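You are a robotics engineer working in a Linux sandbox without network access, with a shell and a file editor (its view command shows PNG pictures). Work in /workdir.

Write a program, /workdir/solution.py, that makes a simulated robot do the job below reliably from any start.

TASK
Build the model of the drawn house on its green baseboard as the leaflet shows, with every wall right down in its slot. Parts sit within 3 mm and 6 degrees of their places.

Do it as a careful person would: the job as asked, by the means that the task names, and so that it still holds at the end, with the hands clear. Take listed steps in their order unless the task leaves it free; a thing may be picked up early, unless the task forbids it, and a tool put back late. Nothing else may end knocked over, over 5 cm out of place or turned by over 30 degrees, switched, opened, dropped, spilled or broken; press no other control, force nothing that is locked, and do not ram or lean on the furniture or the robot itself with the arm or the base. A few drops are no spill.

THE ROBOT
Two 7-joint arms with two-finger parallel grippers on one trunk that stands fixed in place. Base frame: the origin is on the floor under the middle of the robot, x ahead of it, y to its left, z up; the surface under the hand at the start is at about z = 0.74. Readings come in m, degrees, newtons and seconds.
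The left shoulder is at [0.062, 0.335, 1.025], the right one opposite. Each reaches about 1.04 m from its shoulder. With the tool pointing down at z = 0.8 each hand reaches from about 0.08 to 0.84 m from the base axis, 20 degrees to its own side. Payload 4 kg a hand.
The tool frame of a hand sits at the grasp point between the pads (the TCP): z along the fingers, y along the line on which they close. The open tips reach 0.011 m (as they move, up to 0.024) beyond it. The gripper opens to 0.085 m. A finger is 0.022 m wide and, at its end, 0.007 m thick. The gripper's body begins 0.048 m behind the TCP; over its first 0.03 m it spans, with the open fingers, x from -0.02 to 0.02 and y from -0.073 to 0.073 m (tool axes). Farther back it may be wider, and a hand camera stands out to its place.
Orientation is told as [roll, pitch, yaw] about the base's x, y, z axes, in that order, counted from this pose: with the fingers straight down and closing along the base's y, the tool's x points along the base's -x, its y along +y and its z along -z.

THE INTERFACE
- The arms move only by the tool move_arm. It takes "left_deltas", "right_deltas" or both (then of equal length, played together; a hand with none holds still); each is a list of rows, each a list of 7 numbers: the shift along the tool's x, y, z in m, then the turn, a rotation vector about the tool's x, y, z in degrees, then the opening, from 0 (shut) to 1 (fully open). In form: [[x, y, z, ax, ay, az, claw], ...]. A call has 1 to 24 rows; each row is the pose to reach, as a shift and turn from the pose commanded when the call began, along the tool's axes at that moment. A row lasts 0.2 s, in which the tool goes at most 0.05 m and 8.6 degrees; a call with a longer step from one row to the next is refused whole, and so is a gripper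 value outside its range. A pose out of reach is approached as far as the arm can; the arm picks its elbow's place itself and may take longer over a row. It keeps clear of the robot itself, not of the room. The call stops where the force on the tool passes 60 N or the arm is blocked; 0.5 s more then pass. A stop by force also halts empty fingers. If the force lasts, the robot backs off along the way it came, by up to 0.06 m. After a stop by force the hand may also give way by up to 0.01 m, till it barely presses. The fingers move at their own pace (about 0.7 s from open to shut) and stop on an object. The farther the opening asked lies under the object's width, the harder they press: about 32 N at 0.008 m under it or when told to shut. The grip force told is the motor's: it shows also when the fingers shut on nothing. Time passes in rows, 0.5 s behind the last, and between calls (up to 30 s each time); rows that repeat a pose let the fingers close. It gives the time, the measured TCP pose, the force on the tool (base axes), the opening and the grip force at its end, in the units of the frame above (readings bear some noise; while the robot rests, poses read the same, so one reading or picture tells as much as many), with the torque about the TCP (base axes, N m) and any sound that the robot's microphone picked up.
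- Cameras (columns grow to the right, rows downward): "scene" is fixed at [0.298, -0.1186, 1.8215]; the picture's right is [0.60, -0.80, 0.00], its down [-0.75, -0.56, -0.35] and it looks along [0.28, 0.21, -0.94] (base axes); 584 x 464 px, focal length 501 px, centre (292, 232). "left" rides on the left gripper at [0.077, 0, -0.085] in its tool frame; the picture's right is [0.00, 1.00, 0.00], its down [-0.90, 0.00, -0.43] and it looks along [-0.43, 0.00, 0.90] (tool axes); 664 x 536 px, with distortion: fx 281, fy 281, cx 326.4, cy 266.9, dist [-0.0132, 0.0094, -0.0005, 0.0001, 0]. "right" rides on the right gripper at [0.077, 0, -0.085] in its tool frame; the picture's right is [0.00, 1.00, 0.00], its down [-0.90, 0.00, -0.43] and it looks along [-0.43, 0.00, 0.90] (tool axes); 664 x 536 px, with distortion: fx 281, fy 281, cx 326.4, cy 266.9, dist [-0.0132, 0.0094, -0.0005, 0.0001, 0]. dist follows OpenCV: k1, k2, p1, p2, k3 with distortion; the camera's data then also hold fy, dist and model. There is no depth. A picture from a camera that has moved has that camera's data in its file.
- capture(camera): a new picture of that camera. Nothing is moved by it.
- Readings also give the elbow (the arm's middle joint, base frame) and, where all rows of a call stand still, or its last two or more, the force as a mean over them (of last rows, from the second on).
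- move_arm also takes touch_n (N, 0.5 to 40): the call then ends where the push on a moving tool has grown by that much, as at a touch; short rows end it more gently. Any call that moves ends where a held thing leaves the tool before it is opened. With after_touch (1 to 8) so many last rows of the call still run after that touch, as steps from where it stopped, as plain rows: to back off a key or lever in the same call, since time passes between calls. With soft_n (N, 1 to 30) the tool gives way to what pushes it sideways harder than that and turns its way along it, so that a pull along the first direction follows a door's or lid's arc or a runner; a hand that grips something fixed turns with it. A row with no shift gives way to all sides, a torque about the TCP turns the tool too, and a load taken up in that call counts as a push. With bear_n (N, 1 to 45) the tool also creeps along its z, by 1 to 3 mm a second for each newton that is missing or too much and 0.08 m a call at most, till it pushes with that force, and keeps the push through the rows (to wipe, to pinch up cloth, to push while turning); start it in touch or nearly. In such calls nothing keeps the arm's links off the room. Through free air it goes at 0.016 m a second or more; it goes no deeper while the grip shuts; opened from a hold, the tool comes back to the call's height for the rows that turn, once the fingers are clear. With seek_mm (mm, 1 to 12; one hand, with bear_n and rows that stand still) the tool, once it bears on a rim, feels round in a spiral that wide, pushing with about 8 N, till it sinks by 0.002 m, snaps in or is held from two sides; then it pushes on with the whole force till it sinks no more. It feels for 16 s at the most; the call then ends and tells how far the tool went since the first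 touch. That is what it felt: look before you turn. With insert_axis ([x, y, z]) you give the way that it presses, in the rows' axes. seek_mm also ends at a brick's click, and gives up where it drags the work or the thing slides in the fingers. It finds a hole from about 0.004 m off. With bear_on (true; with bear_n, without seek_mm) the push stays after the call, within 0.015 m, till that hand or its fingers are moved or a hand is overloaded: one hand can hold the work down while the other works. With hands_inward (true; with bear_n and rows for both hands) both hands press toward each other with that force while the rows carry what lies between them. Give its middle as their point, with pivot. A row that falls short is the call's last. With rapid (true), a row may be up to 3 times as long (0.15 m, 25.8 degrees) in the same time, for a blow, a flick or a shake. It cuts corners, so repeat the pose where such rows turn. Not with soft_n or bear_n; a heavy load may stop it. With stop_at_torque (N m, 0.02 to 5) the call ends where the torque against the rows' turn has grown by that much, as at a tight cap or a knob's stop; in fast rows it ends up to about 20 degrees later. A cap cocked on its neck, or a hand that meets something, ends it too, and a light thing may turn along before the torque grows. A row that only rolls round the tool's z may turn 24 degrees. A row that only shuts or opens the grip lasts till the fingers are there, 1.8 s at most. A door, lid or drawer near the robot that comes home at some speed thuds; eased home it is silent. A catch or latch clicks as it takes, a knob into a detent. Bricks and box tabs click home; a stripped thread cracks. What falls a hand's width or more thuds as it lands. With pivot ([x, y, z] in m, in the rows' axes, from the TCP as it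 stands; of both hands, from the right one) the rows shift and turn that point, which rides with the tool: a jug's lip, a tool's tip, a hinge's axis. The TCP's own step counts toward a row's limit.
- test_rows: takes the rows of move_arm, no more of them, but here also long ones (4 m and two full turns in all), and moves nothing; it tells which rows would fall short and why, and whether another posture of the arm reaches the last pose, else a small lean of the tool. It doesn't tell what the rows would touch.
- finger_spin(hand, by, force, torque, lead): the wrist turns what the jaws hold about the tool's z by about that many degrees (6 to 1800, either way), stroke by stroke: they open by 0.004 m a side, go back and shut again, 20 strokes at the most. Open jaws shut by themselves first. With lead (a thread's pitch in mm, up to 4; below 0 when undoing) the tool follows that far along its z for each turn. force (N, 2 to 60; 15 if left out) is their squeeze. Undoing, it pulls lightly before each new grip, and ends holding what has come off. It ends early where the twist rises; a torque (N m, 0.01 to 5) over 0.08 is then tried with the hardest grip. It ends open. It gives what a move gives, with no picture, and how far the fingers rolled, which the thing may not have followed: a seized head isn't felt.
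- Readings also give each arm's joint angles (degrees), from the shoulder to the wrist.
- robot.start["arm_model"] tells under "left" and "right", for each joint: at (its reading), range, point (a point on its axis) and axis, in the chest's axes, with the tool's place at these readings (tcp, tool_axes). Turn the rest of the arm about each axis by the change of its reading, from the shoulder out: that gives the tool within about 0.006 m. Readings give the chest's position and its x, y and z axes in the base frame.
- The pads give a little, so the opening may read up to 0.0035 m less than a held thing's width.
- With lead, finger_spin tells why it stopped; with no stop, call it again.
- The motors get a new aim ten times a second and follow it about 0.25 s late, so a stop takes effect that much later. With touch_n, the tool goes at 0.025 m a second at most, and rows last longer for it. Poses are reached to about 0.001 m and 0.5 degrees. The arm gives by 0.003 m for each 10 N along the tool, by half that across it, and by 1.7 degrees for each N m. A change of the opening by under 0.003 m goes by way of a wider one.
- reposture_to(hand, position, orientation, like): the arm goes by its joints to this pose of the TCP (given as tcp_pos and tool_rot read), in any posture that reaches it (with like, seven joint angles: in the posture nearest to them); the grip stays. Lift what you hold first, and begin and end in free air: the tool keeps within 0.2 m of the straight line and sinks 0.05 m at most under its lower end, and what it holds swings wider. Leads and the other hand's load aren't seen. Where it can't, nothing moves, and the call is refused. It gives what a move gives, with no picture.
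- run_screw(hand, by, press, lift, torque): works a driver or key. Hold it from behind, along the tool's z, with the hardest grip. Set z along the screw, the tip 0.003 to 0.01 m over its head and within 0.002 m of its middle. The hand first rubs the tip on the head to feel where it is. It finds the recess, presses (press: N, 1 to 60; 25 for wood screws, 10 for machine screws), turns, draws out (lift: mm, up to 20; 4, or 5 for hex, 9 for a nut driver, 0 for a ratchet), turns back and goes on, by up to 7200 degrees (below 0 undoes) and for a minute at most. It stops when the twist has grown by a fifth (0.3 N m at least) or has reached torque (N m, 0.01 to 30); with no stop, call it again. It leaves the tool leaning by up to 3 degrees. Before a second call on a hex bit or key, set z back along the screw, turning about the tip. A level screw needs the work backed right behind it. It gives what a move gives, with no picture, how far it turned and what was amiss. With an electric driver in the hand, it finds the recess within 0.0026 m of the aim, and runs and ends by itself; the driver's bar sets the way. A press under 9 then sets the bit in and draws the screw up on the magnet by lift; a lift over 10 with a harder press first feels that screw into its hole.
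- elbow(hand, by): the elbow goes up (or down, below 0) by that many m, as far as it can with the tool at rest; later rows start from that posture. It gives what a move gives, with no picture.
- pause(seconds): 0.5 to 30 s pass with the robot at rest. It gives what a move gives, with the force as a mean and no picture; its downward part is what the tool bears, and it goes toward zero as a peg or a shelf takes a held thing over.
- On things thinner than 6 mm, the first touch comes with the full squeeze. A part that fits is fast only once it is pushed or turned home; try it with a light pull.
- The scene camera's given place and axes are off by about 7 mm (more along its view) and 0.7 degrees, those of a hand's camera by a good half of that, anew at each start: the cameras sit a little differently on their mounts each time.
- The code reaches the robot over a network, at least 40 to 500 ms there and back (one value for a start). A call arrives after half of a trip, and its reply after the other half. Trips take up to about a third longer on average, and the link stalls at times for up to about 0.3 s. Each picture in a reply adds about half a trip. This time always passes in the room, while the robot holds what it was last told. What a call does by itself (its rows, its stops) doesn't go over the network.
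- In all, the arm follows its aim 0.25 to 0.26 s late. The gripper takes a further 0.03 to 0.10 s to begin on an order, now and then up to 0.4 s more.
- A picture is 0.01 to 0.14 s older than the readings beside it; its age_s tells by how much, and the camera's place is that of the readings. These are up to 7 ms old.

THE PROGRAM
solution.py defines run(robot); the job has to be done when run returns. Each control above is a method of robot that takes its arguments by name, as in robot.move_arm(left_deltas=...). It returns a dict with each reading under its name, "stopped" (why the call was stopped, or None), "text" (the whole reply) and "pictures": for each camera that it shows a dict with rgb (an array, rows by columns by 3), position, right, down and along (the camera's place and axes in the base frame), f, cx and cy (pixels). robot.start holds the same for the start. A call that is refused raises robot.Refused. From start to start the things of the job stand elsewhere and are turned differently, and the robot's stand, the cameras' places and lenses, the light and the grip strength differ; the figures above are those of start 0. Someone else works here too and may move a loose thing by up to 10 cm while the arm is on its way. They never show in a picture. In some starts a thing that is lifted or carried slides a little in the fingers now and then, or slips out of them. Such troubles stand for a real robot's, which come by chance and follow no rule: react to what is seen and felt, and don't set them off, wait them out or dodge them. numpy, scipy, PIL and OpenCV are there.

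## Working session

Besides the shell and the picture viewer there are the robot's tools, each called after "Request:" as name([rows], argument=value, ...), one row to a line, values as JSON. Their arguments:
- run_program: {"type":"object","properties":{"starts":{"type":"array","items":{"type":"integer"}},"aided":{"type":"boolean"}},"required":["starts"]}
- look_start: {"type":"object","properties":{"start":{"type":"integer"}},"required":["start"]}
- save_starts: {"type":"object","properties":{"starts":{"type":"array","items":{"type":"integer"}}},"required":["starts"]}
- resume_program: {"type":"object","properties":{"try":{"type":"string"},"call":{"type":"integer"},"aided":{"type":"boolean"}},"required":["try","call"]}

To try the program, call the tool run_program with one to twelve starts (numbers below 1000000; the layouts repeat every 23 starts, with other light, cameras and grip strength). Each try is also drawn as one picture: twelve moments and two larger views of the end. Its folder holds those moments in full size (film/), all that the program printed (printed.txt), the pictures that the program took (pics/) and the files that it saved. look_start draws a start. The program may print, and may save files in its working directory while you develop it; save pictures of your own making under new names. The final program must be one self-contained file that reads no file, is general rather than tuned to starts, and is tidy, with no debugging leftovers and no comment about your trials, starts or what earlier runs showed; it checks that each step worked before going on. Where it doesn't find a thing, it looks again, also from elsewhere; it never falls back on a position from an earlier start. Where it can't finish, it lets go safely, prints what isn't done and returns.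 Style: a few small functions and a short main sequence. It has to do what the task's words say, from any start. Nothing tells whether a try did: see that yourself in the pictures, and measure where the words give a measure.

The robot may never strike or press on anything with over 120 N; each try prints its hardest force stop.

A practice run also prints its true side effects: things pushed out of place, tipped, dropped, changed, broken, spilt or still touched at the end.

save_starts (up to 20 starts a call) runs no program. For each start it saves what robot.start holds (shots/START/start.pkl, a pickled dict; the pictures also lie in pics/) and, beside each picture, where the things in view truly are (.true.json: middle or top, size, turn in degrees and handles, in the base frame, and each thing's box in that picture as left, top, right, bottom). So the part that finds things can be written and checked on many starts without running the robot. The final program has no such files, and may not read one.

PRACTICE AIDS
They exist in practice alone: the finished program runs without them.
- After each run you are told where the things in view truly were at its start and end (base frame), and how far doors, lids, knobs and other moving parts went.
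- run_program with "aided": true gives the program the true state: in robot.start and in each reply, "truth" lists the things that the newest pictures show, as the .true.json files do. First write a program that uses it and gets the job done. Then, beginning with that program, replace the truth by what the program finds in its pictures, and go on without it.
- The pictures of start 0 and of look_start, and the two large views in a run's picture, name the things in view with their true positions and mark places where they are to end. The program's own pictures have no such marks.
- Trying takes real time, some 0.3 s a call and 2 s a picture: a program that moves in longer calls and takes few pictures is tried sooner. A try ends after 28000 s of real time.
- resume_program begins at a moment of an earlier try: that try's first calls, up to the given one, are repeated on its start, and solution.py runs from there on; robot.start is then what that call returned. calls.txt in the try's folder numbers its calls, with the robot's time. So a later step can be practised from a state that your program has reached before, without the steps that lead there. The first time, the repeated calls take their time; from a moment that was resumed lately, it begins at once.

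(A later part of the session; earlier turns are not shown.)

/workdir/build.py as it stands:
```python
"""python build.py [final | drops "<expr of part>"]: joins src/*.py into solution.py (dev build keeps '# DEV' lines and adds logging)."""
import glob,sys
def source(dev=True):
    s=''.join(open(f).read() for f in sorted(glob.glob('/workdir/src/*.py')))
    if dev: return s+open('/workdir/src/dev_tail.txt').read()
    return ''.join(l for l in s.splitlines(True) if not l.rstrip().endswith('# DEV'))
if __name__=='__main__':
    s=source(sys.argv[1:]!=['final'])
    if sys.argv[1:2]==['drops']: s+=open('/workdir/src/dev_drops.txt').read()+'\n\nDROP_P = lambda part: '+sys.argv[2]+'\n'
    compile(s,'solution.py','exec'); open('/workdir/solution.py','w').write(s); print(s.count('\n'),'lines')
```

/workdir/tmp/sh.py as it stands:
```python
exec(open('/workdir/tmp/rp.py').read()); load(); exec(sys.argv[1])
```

```bash
cd /workdir && python build.py final && grep -n -B4 -A14 "DEV DROP 5/30" runs/021_start128/notes.txt | cut -c1-200; grep -n -B4 -A12 "DEV DROP 6/8" runs/021_start129/notes.txt | cut -c1-200; sed -n 1,200p runs/021_start114/notes.txt | grep -n "stair\|MISHAP\|push\|drag\|examine\|>>\|relocate baseboard" | cut -c1-190 | head -120
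```

```text
1539 lines
129- 269 relocate wall rack 0.96 [651.83 350.87 740.00 0.00 0.00 -86.57]
130- 269 relocate wing window wall 0.95 [-60.98 -124.99 7.02 -0.02 0.07 -0.11]
131- 272 at grip [-0.29 0.04 -1.86 -0.12 -0.07 0.12] 8.10
132- 275    >> 621.20 heard: thud [0.70 0.00 0.00]
133: 275 MISHAP DEV DROP 5/30
134- 288 fallen wing window wall 0.05 [696.04 416.20 758.44] [143.26 59.00 18.44] up [0.00 -1.00 0.03]
135- 296 fallen wing window wall 0.09 [857.24 328.95 811.49] [154.46 -28.25 71.49] up [-0.98 -0.22 0.05]
136- 304 fallen wing window wall 0.10 [835.32 356.66 800.08] [176.47 -106.61 60.08] up [0.88 0.47 -0.06]
137- 312 fallen wing window wall 0.01 [655.47 698.71 792.57] [102.69 191.51 52.57] up [-0.77 0.51 -0.39]
138- 320 fallen wing window wall 0.17 [504.91 600.59 721.24] [58.20 137.32 -18.76] up [0.00 0.89 0.46]
139- 328 fallen wing window wall 0.14 [504.43 397.14 747.64] [101.65 39.94 7.64] up [0.01 -0.97 0.25]
140- 338 fallen wing window wall 0.03 [562.50 138.12 823.21] [115.79 -113.01 83.21] up [0.79 0.31 -0.54]
141- 346 fallen wing window wall 0.00 [506.13 120.43 709.45] [-46.65 -86.77 -30.55] up [-0.01 -0.84 -0.55]
142- 354 fallen wing window wall 0.10 [843.56 168.60 774.30] [184.72 -82.54 34.30] up [0.04 0.99 -0.13]
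143- 354 MISHAP cannot find the wing window wall
144- 364 fallen wing window wall 0.07 [662.48 395.41 867.87] [109.69 38.21 127.87] up [-0.95 0.30 0.07]
145- 372 fallen wing window wall 0.14 [855.88 325.07 782.02] [153.09 -32.13 42.02] up [0.02 -0.11 -0.99]
146- 380 fallen wing window wall 0.04 [853.73 374.05 800.94] [194.89 -89.22 60.94] up [-0.97 0.08 0.24]
147- 388 fallen wing window wall 0.00 [762.99 379.64 769.95] [210.21 -127.57 29.95] up [0.16 0.81 0.56]
169- 328 relocate column holder 0.91 [511.92 61.68 740.00 0.00 0.00 84.13]
170- 328 relocate right column 0.83 [25.00 0.08 7.08 0.09 0.05 0.00]
171- 331 at grip [1.75 -0.61 0.11 -0.15 0.49 -0.07] 14.30
172- 334    >> 745.10 heard: thud [0.50 -0.40 0.40]
173: 334 MISHAP DEV DROP 6/8
174- 347 fallen right column 0.09 [661.25 11.87 764.52] [58.70 119.83 24.52] up [-0.82 -0.56 -0.06]
175- 355 fallen right column 0.20 [838.09 -205.11 761.28] [85.55 -97.15 21.28] up [0.14 -0.15 -0.98]
176- 363 fallen right column 0.09 [728.16 -79.60 781.57] [19.55 -77.72 41.57] up [-0.83 -0.51 0.21]
177- 372 fallen right column 0.12 [654.33 34.75 768.29] [51.79 -7.30 28.29] up [1.00 -0.06 -0.00]
178- 381 fallen right column 0.15 [653.79 -12.40 799.71] [157.31 -10.51 59.71] up [0.26 0.33 0.91]
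179- 389 fallen right column 0.16 [615.98 -124.14 796.98] [163.43 -16.19 56.98] up [-0.54 0.55 0.64]
180- 397 fallen right column -0.00 [473.79 -279.30 751.44] [-22.68 -65.28 11.44] up [0.01 -0.99 -0.16]
181- 405 fallen right column 0.05 [713.30 -155.32 828.36] [110.76 102.63 88.36] up [-0.43 0.45 -0.78]
182- 413 fallen right column 0.23 [832.70 -205.10 769.14] [124.08 8.92 29.14] up [0.05 -0.09 -1.00]
183- 413 MISHAP cannot find the right column
184- 423 fallen right column 0.09 [660.73 11.82 766.10] [58.18 119.77 26.10] up [0.98 -0.17 -0.03]
185- 431 fallen right column 0.28 [839.98 -206.33 768.62] [87.43 -98.37 28.62] up [0.45 0.02 -0.89]
11:  39 recognise staircase [0.67 0.65 0.64 0.62 0.24 0.20] [506.15 39.19 740.00 0.00 0.00 95.35]
12:  43 recognise staircase [0.68 0.64 0.38 0.32 0.17 0.16] [506.99 39.49 740.00 0.00 0.00 97.25]
13:  43 plan staircase left w 16 final True cost 0.11 lean 0.00 [646.42 23.80 750.00 0.00 0.00 104.41]
14:  45 relocate staircase 0.92 [506.83 39.32 740.00 0.00 0.00 96.87]
16:  53 relocate baseboard 0.96 [685.09 -30.51 740.00 0.00 0.00 104.35]
17:  53 measure staircase 0.76 [0.14 1.71 82.56 0.13 -0.47 0.14] slip [-0.95 0.17 0.66 0.01 -0.31 0.04] gap 15.90
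18:  56 relocate baseboard 0.89 [684.85 -30.30 740.00 0.00 0.00 104.35]
19:  56 measure staircase 0.84 [-0.02 -2.00 14.94 -0.10 -0.31 0.20] slip [-0.08 -0.15 0.48 -0.14 -0.35 0.08] gap 15.90
21:  62 relocate baseboard 0.93 [685.06 -30.62 740.00 0.00 0.00 104.38]
22:  62 relocate staircase 0.91 [61.62 23.77 10.17 -0.14 0.08 -0.04]
23:  62 placed staircase [-0.38 -0.23 0.17 -0.14 0.08 -0.04]
28:  73 relocate baseboard 0.93 [684.94 -30.38 740.00 0.00 0.00 104.41]
30:  76 relocate baseboard 0.91 [684.98 -30.53 740.00 0.00 0.00 104.40]
33:  82 relocate baseboard 0.91 [685.06 -30.60 740.00 0.00 0.00 104.40]
40:  93 relocate baseboard 0.92 [685.14 -30.19 740.00 0.00 0.00 104.37]
42:  96 relocate baseboard 0.88 [685.09 -30.26 740.00 0.00 0.00 104.36]
45: 102 relocate baseboard 0.93 [685.31 -30.49 740.00 0.00 0.00 104.39]
52: 112 relocate baseboard 0.90 [685.09 -30.57 740.00 0.00 0.00 104.36]
54: 115 relocate baseboard 0.85 [685.07 -30.46 740.00 0.00 0.00 104.38]
57: 121 relocate baseboard 0.90 [685.24 -30.53 740.00 0.00 0.00 104.37]
64: 130 MISHAP DEV DROP 10/8
86: 205 relocate baseboard 0.92 [685.22 -30.71 740.00 0.00 0.00 104.37]
88: 208 relocate baseboard 0.85 [684.99 -30.83 740.00 0.00 0.00 104.39]
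91: 214 relocate baseboard 0.93 [685.12 -30.87 740.00 0.00 0.00 104.36]
98: 223 MISHAP DEV DROP 6/9
104: 254 relocate baseboard 0.93 [685.21 -30.73 740.00 0.00 0.00 104.34]
106: 257 relocate baseboard 0.89 [685.02 -30.95 740.00 0.00 0.00 104.35]
109: 263 relocate baseboard 0.93 [685.00 -30.81 740.00 0.00 0.00 104.38]
116: 275 relocate baseboard 0.96 [685.11 -30.48 740.00 0.00 0.00 104.40]
118: 278 relocate baseboard 0.94 [685.15 -30.47 740.00 0.00 0.00 104.41]
121: 284 relocate baseboard 0.96 [685.10 -30.50 740.00 0.00 0.00 104.40]
128: 294 MISHAP DEV DROP 14/12
150: 366 relocate baseboard 0.88 [685.29 -30.81 740.00 0.00 0.00 104.36]
152: 369 relocate baseboard 0.85 [685.39 -30.58 740.00 0.00 0.00 104.41]
155: 375 relocate baseboard 0.88 [685.31 -30.50 740.00 0.00 0.00 104.42]
162: 386 relocate baseboard 0.92 [685.44 -30.53 740.00 0.00 0.00 104.42]
164: 389 relocate baseboard 0.86 [685.29 -30.63 740.00 0.00 0.00 104.40]
167: 395 relocate baseboard 0.92 [685.30 -30.79 740.00 0.00 0.00 104.37]
174: 404 MISHAP DEV DROP 10/8
177: 426 pushes 121 [23.10 24.80 24.90 24.90 25.00]
178: 426 drag left column left [729.54 -4.80 788.78 -175.36 -21.53 -23.09] [715.99 49.54 788.78 -175.36 -21.53 -23.09]
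179: 431 push end [-0.75 -0.01 -1.15 -0.20 0.10 -0.39] expected [711.46 93.13 765.01] -166.11
182: 453 relocate baseboard 0.59 [685.44 -22.09 740.00 0.00 0.00 109.22]
183: 453 examine staircase 0.23 [0.14 0.05 -0.03 -1.28 -0.31 0.05]
184: 457 relocate baseboard 0.64 [683.48 -16.48 740.00 0.00 0.00 109.27]
185: 457 examine tall glazed wall 0.56 [-0.13 0.09 -0.29 -7.66 -0.02 0.13]
186: 462 relocate baseboard 0.88 [680.90 -8.81 740.00 0.00 0.00 109.30]
187: 462 examine short plain wall 0.95 [0.04 0.09 -0.04 0.10 0.25 -0.15]
188: 466 relocate baseboard 0.86 [680.83 -9.04 740.00 0.00 0.00 109.33]
189: 466 examine wing end wall 0.84 [-0.03 -0.02 0.01 -0.43 0.15 0.08]
190: 466 fallen staircase 0.06 [635.23 46.50 774.32] [-7.39 18.12 34.32] up [-0.99 -0.03 -0.16]
191: 466 pushes 139 [21.60 22.90 23.00 23.10 23.10]
192: 466 drag left column left [726.96 40.21 789.27 -168.77 -45.22 -22.22] [698.96 88.71 789.27 -168.77 -45.22 -22.22]
193: 472    >> 1132.70 stopped in row 11 (left hand): touch [0.30 -0.80 -0.70]
194: 472 push end [-0.45 25.48 -0.98 -0.28 0.20 0.29] expected [696.74 130.14 765.50] 179.18
197: 494 relocate baseboard 0.74 [675.82 6.49 740.00 0.00 0.00 113.06]
198: 494 examine tall glazed wall 0.80 [-0.17 -0.27 0.27 7.53 0.02 0.16]
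199: 498 relocate baseboard 0.89 [675.55 6.15 740.00 0.00 0.00 113.00]
200: 498 examine short plain wall 0.94 [-0.01 0.02 0.10 0.04 -0.08 -0.03]
```

View /workdir/runs/021_start128/film.png

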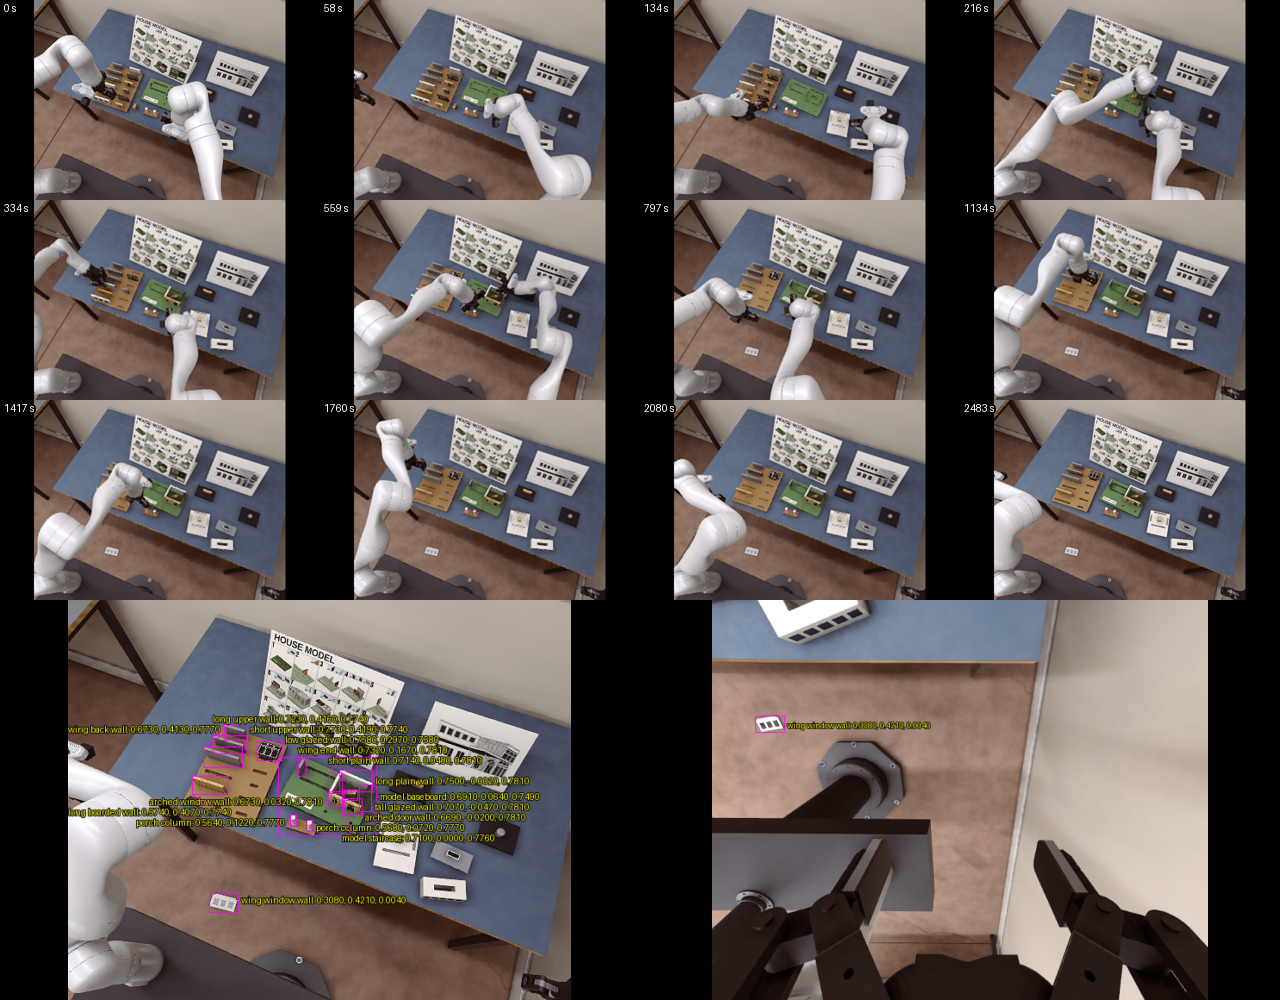

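```bash
cd /workdir && sed -n 174,275p runs/021_start114/notes.txt | cut -c1-175; sed -n 64,85p runs/021_start114/notes.txt | cut -c1-175;  sed -n 128,149p runs/021_start114/notes.txt | cut -c1-175
```

```text
 404 MISHAP DEV DROP 10/8
 417 fallen left column 0.89 [723.60 45.06 765.50] [23.29 58.88 25.50] up [0.00 1.00 -0.00]
 426 fallen left column 1.11 [723.55 44.61 765.01] [-0.04 -0.45 25.01] up [0.19 0.98 -0.00]
 426 pushes 121 [23.10 24.80 24.90 24.90 25.00]
 426 drag left column left [729.54 -4.80 788.78 -175.36 -21.53 -23.09] [715.99 49.54 788.78 -175.36 -21.53 -23.09]
 431 push end [-0.75 -0.01 -1.15 -0.20 0.10 -0.39] expected [711.46 93.13 765.01] -166.11
 441 fallen left column 0.90 [708.45 86.16 764.72] [-12.69 31.84 24.72] up [0.16 0.99 -0.04]
 449 fallen left column 0.93 [708.41 85.73 765.50] [-0.03 -0.43 25.50] up [0.00 1.00 0.00]
 453 relocate baseboard 0.59 [685.44 -22.09 740.00 0.00 0.00 109.22]
 453 examine staircase 0.23 [0.14 0.05 -0.03 -1.28 -0.31 0.05]
 457 relocate baseboard 0.64 [683.48 -16.48 740.00 0.00 0.00 109.27]
 457 examine tall glazed wall 0.56 [-0.13 0.09 -0.29 -7.66 -0.02 0.13]
 462 relocate baseboard 0.88 [680.90 -8.81 740.00 0.00 0.00 109.30]
 462 examine short plain wall 0.95 [0.04 0.09 -0.04 0.10 0.25 -0.15]
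 466 relocate baseboard 0.86 [680.83 -9.04 740.00 0.00 0.00 109.33]
 466 examine wing end wall 0.84 [-0.03 -0.02 0.01 -0.43 0.15 0.08]
 466 fallen staircase 0.06 [635.23 46.50 774.32] [-7.39 18.12 34.32] up [-0.99 -0.03 -0.16]
 466 pushes 139 [21.60 22.90 23.00 23.10 23.10]
 466 drag left column left [726.96 40.21 789.27 -168.77 -45.22 -22.22] [698.96 88.71 789.27 -168.77 -45.22 -22.22]
 472    >> 1132.70 stopped in row 11 (left hand): touch [0.30 -0.80 -0.70]
 472 push end [-0.45 25.48 -0.98 -0.28 0.20 0.29] expected [696.74 130.14 765.50] 179.18
 482 fallen left column 0.82 [696.77 102.94 764.34] [-10.14 11.49 24.34] up [0.05 1.00 -0.04]
 490 fallen left column 0.92 [696.65 103.04 764.80] [-0.12 0.10 24.80] up [-0.19 0.98 -0.04]
 494 relocate baseboard 0.74 [675.82 6.49 740.00 0.00 0.00 113.06]
 494 examine tall glazed wall 0.80 [-0.17 -0.27 0.27 7.53 0.02 0.16]
 498 relocate baseboard 0.89 [675.55 6.15 740.00 0.00 0.00 113.00]
 498 examine short plain wall 0.94 [-0.01 0.02 0.10 0.04 -0.08 -0.03]
 503 relocate baseboard 0.85 [675.57 6.30 740.00 0.00 0.00 113.10]
 503 examine wing end wall 0.91 [-0.02 0.00 0.08 -0.08 -0.30 0.13]
 503 pushes 122 [22.20 22.30 22.30 22.40 22.40]
 503 drag left column left [719.33 59.54 786.54 -161.78 78.91 0.00] [697.16 87.90 786.54 -161.78 78.91 0.00]
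 509    >> 1279.40 stopped in row 5 (left hand): touch [0.00 0.10 1.30]
 509 push end [28.19 3.07 -1.76 -0.00 0.40 0.10] expected [685.54 128.70 764.80] -166.88
 519 fallen left column 0.86 [692.71 107.16 765.50] [-3.94 4.12 25.50] up [0.00 1.00 0.00]
 527 fallen left column 0.85 [692.58 107.25 764.70] [-0.13 0.09 24.70] up [-0.19 0.98 -0.03]
 527 pushes 124 [21.80 21.80 21.90 21.90 22.00]
 527 drag left column left [715.21 63.73 786.44 170.19 58.60 -0.00] [693.05 92.10 786.44 170.19 58.60 -0.00]
 532    >> 1365.00 stopped in row 6 (left hand): touch [-0.20 -0.30 0.50]
 532 push end [-1.47 23.08 -0.96 -0.20 0.20 -0.40] expected [681.51 132.90 764.70] -167.11
 542 fallen left column 0.97 [687.26 112.20 765.50] [-5.32 4.95 25.50] up [0.00 1.00 0.00]
 550 fallen left column 0.90 [687.27 112.24 765.50] [0.01 0.05 25.50] up [0.00 1.00 0.00]
 550 pushes 134 [21.40 21.40 21.40 21.40 22.00]
 550 drag left column left [709.29 68.53 787.23 170.19 58.60 -0.00] [687.13 96.90 787.23 170.19 58.60 -0.00]
 555    >> 1452.70 stopped in row 6 (left hand): touch [-0.50 -0.70 0.40]
 555 push end [-0.25 23.66 -0.87 -0.20 0.10 0.20] expected [676.74 137.81 765.50] -170.11
 565 fallen left column 0.97 [684.38 114.75 764.26] [-2.89 2.51 24.26] up [0.08 1.00 -0.04]
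 573 fallen left column 0.80 [684.60 115.17 765.50] [0.22 0.41 25.50] up [0.00 1.00 0.00]
 573 pushes 132 [21.30 21.30 21.30 21.30 21.70]
 573 drag left column left [710.21 73.86 787.23 165.69 70.33 -0.00] [684.31 98.87 787.23 165.69 70.33 -0.00]
 578    >> 1535.20 stopped in row 7 (left hand): touch [0.10 -0.60 0.20]
 578 push end [-0.79 21.60 -0.57 -0.10 -0.30 -0.10] expected [672.76 138.69 765.50] -173.86
 580 MISHAP the staircase does not sit right
 590 fallen left column 0.90 [679.93 117.64 764.38] [-4.67 2.47 24.38] up [0.17 0.98 -0.04]
 598 fallen left column 0.87 [679.79 117.03 765.50] [-0.14 -0.61 25.50] up [-0.00 1.00 0.00]
 598 pushes 127 [20.70 21.00 21.00 21.20 21.30]
 598 drag left column left [699.00 71.67 787.23 178.66 21.94 -0.00] [685.45 126.00 787.23 178.66 21.94 -0.00]
 603    >> 1624.30 stopped in row 5 (left hand): touch [0.60 -0.50 0.00]
 603 push end [-1.02 48.91 0.03 -0.30 0.20 0.30] expected [657.26 156.91 765.50] -134.52
 613 fallen left column 0.94 [678.46 121.45 765.50] [1.53 -0.63 25.50] up [0.00 1.00 0.00]
 621 fallen left column 0.94 [678.52 121.48 764.22] [0.06 0.03 24.22] up [0.00 1.00 -0.04]
 621 pushes 109 [20.90 21.00 21.10 21.10 21.20]
 621 drag left column left [700.38 77.69 785.95 170.19 58.60 -0.00] [665.91 121.82 785.95 170.19 58.60 -0.00]
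 626    >> 1707.90 stopped in row 4 (left hand): touch [0.30 -0.80 0.10]
 626 push end [-2.83 48.44 -1.45 -0.50 0.30 0.10] expected [664.55 162.49 764.22] 173.61
 636 fallen left column 0.93 [675.82 123.03 764.55] [-1.62 -1.60 24.55] up [-0.04 1.00 -0.03]
 644 fallen left column 0.94 [675.93 123.07 765.50] [0.11 0.04 25.50] up [-0.00 1.00 0.00]
 644 pushes 129 [20.80 20.80 21.00 21.10 21.20]
 644 drag left column left [695.48 77.93 787.23 178.66 21.94 -0.00] [681.93 132.27 787.23 178.66 21.94 -0.00]
 649    >> 1788.50 stopped in row 5 (left hand): touch [-0.10 -0.40 -0.10]
 649 push end [-0.31 49.46 -0.87 -0.50 0.20 0.10] expected [653.12 162.30 765.50] -132.13
 659 fallen left column 0.93 [675.44 125.00 764.50] [2.21 -2.73 24.50] up [-0.06 1.00 -0.04]
 667 fallen left column 0.99 [675.43 125.22 764.44] [-0.01 0.22 24.44] up [0.03 1.00 -0.04]
 667 pushes 107 [21.00 21.00 21.00 21.00 21.20]
 667 drag left column left [704.74 86.71 786.18 160.38 81.72 -0.00] [675.61 107.87 786.18 160.38 81.72 -0.00]
 672 push end [-0.04 1.25 -0.42 -0.00 0.10 0.30] expected [662.25 146.50 764.44] -175.90
 682 fallen left column 0.72 [661.37 120.25 764.02] [-14.06 -4.97 24.02] up [0.07 1.00 -0.04]
 690 fallen left column 0.81 [661.53 120.44 764.75] [0.16 0.20 24.75] up [0.07 1.00 -0.04]
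 690 pushes 13 [21.20 21.60 21.60 21.70 24.20]
 690 drag left column left [643.74 157.91 788.53 127.80 111.10 -16.83] [679.38 152.90 788.53 127.80 111.10 -16.83]
 695    >> 1964.40 stopped in row 6 (left hand): touch [-1.10 -0.30 -0.20]
 695 push end [-1.40 -21.69 -2.40 0.25 -0.10 0.19] expected [675.00 120.61 764.75] 127.89
 705 fallen left column 0.76 [669.69 119.41 764.42] [8.16 -1.03 24.42] up [-0.18 0.98 -0.03]
 713 fallen left column 0.62 [669.51 119.34 765.50] [-0.18 -0.07 25.50] up [-0.00 1.00 0.00]
 713 plan left column left w 12 final False cost 5.24 lean 30.00 [680.39 -164.00 747.50 69.28 -69.28 -69.28]
 715 relocate left column 0.85 [664.41 87.91 765.50 9.59 122.62 122.62]
 718 at grip [1.03 -1.01 0.24 -0.23 -0.30 0.05] 12.00
 723 measure left column 0.81 [0.41 92.82 2.89 0.39 -0.26 0.39] slip [0.31 -0.56 1.19 0.50 0.02 0.11] gap 12.00
 726 measure left column 0.80 [0.47 10.12 -2.96 -0.16 0.14 0.08] slip [0.02 0.38 0.09 -0.41 0.07 0.03] gap 12.00
 727 down [-0.77 0.93 0.70 -0.10 0.18 0.13]
 732 relocate left column 0.85 [679.36 -163.36 747.50 69.24 -69.35 -69.35]
 732 placed left column [-0.64 0.00 1.02 0.00 -0.09 -0.00]
 732 MISHAP the staircase does not sit right
 742 fallen staircase 0.67 [617.21 78.99 769.13] [16.29 43.11 29.13] up [-0.00 0.01 1.00]
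 750 fallen staircase 0.48 [617.40 78.89 769.77] [0.19 -0.10 29.77] up [-0.01 0.00 1.00]
 750 plan left column left w 12 final True cost 5.31 lean 45.00 [709.15 70.47 751.00 0.00 0.00 2.26]
 753 relocate left column 0.78 [679.39 -163.17 747.50 69.14 -69.50 -69.50]
 756 at grip [0.30 0.89 -0.93 0.03 -0.20 -0.07] 12.10
 761 relocate baseboard 0.87 [666.62 28.93 740.00 0.00 0.00 114.67]
 761 measure left column 0.93 [-1.09 -0.13 81.27 -0.59 -0.35 0.18] slip [0.23 -0.62 -0.49 -0.44 -0.35 0.00] gap 12.10
 764 relocate baseboard 0.79 [666.48 29.06 740.00 0.00 0.00 114.67]
 764 measure left column 0.91 [-0.19 -0.65 13.68 0.08 0.24 0.16] slip [-0.08 -0.29 -0.40 -0.22 0.14 0.03] gap 12.10
 765 down [-0.21 0.54 -0.28 -0.46 0.07 0.28]
 130 MISHAP DEV DROP 10/8
 143 fallen arched window wall 1.07 [724.66 -32.84 781.29] [55.60 -65.65 41.29] up [-1.00 0.01 0.02]
 152 fallen arched window wall 1.26 [724.74 -32.55 781.21] [0.08 0.29 41.21] up [1.00 0.00 0.01]
 152 plan arched window wall left w 8 final False cost 18.20 lean 15.60 [523.92 79.85 763.00 90.73 -52.38 90.73]
 155 relocate arched window wall 0.80 [703.99 -6.91 780.87 95.88 -46.24 96.79]
 158 at grip [0.33 0.64 -0.49 0.02 0.40 0.02] 8.00
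 163 measure arched window wall 0.82 [94.58 -2.07 2.75 0.08 -0.94 -0.03] slip [1.07 0.09 0.15 -0.08 -0.82 0.10] gap 8.00
 166 measure arched window wall 0.90 [8.05 1.82 -1.66 0.13 -0.66 -0.27] slip [0.62 0.15 0.33 0.06 -0.45 -0.10] gap 8.00
 167 down [1.36 -0.31 -0.56 -0.26 -0.16 0.19]
 172 relocate arched window wall 0.90 [524.64 80.85 763.00 90.60 -52.50 90.60]
 172 placed arched window wall [0.00 -1.13 -0.50 -0.19 -0.00 -0.00]
 172 plan arched window wall right w 8 final False cost 12.61 lean 37.50 [504.00 16.00 740.00 0.00 0.00 150.00]
 176 relocate arched window wall 0.81 [524.28 81.15 763.00 90.48 -52.62 90.48]
 179 at grip [0.16 0.38 0.43 -0.10 -0.20 0.27] 7.90
 184 measure arched window wall 0.88 [2.01 0.05 90.36 -0.56 -2.73 -0.02] slip [0.55 -0.20 -2.42 -0.04 -2.73 0.10] gap 7.90
 187 measure arched window wall 0.87 [-0.53 1.44 8.17 0.29 -0.17 0.30] slip [-0.49 0.07 0.18 0.17 -0.38 -0.09] gap 7.90
 188 down [-1.00 -0.31 -0.27 0.30 -0.21 -0.13]
 193 relocate arched window wall 0.93 [504.69 15.94 740.00 0.00 0.00 149.77]
 193 placed arched window wall [-0.63 -0.29 0.00 0.00 0.00 -0.23]
 193 plan arched window wall left w 8 final True cost 1.99 lean 7.50 [692.63 5.77 751.00 0.00 0.00 104.42]
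 197 relocate arched window wall 0.89 [504.73 15.68 740.00 0.00 0.00 149.58]
 200 at grip [0.03 0.19 0.96 -0.08 0.00 -0.12] 7.90
 294 MISHAP DEV DROP 14/12
 308 fallen wing window wall 0.80 [692.98 -101.20 762.00] [22.74 -52.64 22.00] up [-0.00 1.00 -0.00]
 316 fallen wing window wall 0.95 [692.78 -102.39 762.00] [-0.19 -1.19 22.00] up [0.00 1.00 0.00]
 316 plan wing window wall right w 61 final False cost 35.88 lean 7.50 [584.59 -400.18 744.00 80.93 46.72 46.72]
 318 relocate wing window wall 0.62 [699.68 -71.19 762.00 89.58 -10.18 -10.18]
 321 at grip [-0.15 0.52 -0.92 0.08 0.10 0.13] 60.70
 326 measure wing window wall 0.80 [0.16 94.53 -0.63 0.09 0.10 -0.35] slip [-0.33 -0.54 -0.35 0.06 -0.10 -0.21] gap 60.70
 329 measure wing window wall 0.78 [-1.38 6.02 0.96 -0.66 -0.20 0.02] slip [0.04 -0.22 -0.20 -0.45 0.17 -0.02] gap 60.70
 330 down [0.57 0.29 0.20 -0.10 0.41 -0.23]
 335 relocate wing window wall 0.73 [585.59 -400.31 744.00 80.89 46.81 46.81]
 335 placed wing window wall [0.38 0.00 0.92 0.00 0.11 0.00]
 335 plan wing window wall right w 61 final False cost 19.34 lean 45.00 [762.16 -59.64 817.50 46.72 -80.93 46.72]
 338 relocate wing window wall 0.68 [585.84 -399.62 744.00 80.86 46.90 46.90]
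 341 at grip [0.25 0.41 -1.12 0.07 0.10 0.17] 60.90
 347 measure wing window wall 0.80 [71.57 -0.44 -0.34 -0.24 0.40 0.12] slip [-1.93 -0.53 -0.01 -0.03 0.25 -0.06] gap 60.90
 350 measure wing window wall 0.86 [7.72 -0.32 0.63 0.28 0.16 -0.25] slip [0.04 0.04 0.05 0.03 0.07 -0.01] gap 60.90
 351 down [0.12 1.19 -0.71 -0.13 -0.25 0.03]
 356 relocate wing window wall 0.83 [761.69 -58.11 817.50 46.46 -81.03 46.46]
 356 placed wing window wall [0.00 1.17 -1.08 -0.35 -0.00 -0.00]
 356 plan wing window wall right w 8 final True cost 5.94 lean 45.00 [686.28 -82.36 751.00 0.00 0.00 -75.57]
 358 relocate wing window wall 0.78 [762.11 -58.32 817.50 46.63 -80.97 46.63]
 361 at grip [1.71 -0.20 -0.13 0.40 -0.00 -0.30] 7.90
```

```bash
cd /workdir && python tmp/sh.py "
r=(21,114); I=sorted({s['i'] for s in rd(r)[1] if s['what']=='fallen' and s['name']=='left column'}); print(I)
show([(r,i,'left column') for i in I[1:8:2]],half=90,both=False,scale=0.8)"
```

```text
[417, 426, 441, 449, 482, 490, 519, 527, 542, 550, 565, 573, 590, 598, 613, 621, 636, 644, 659, 667, 682, 690, 705, 713]
```

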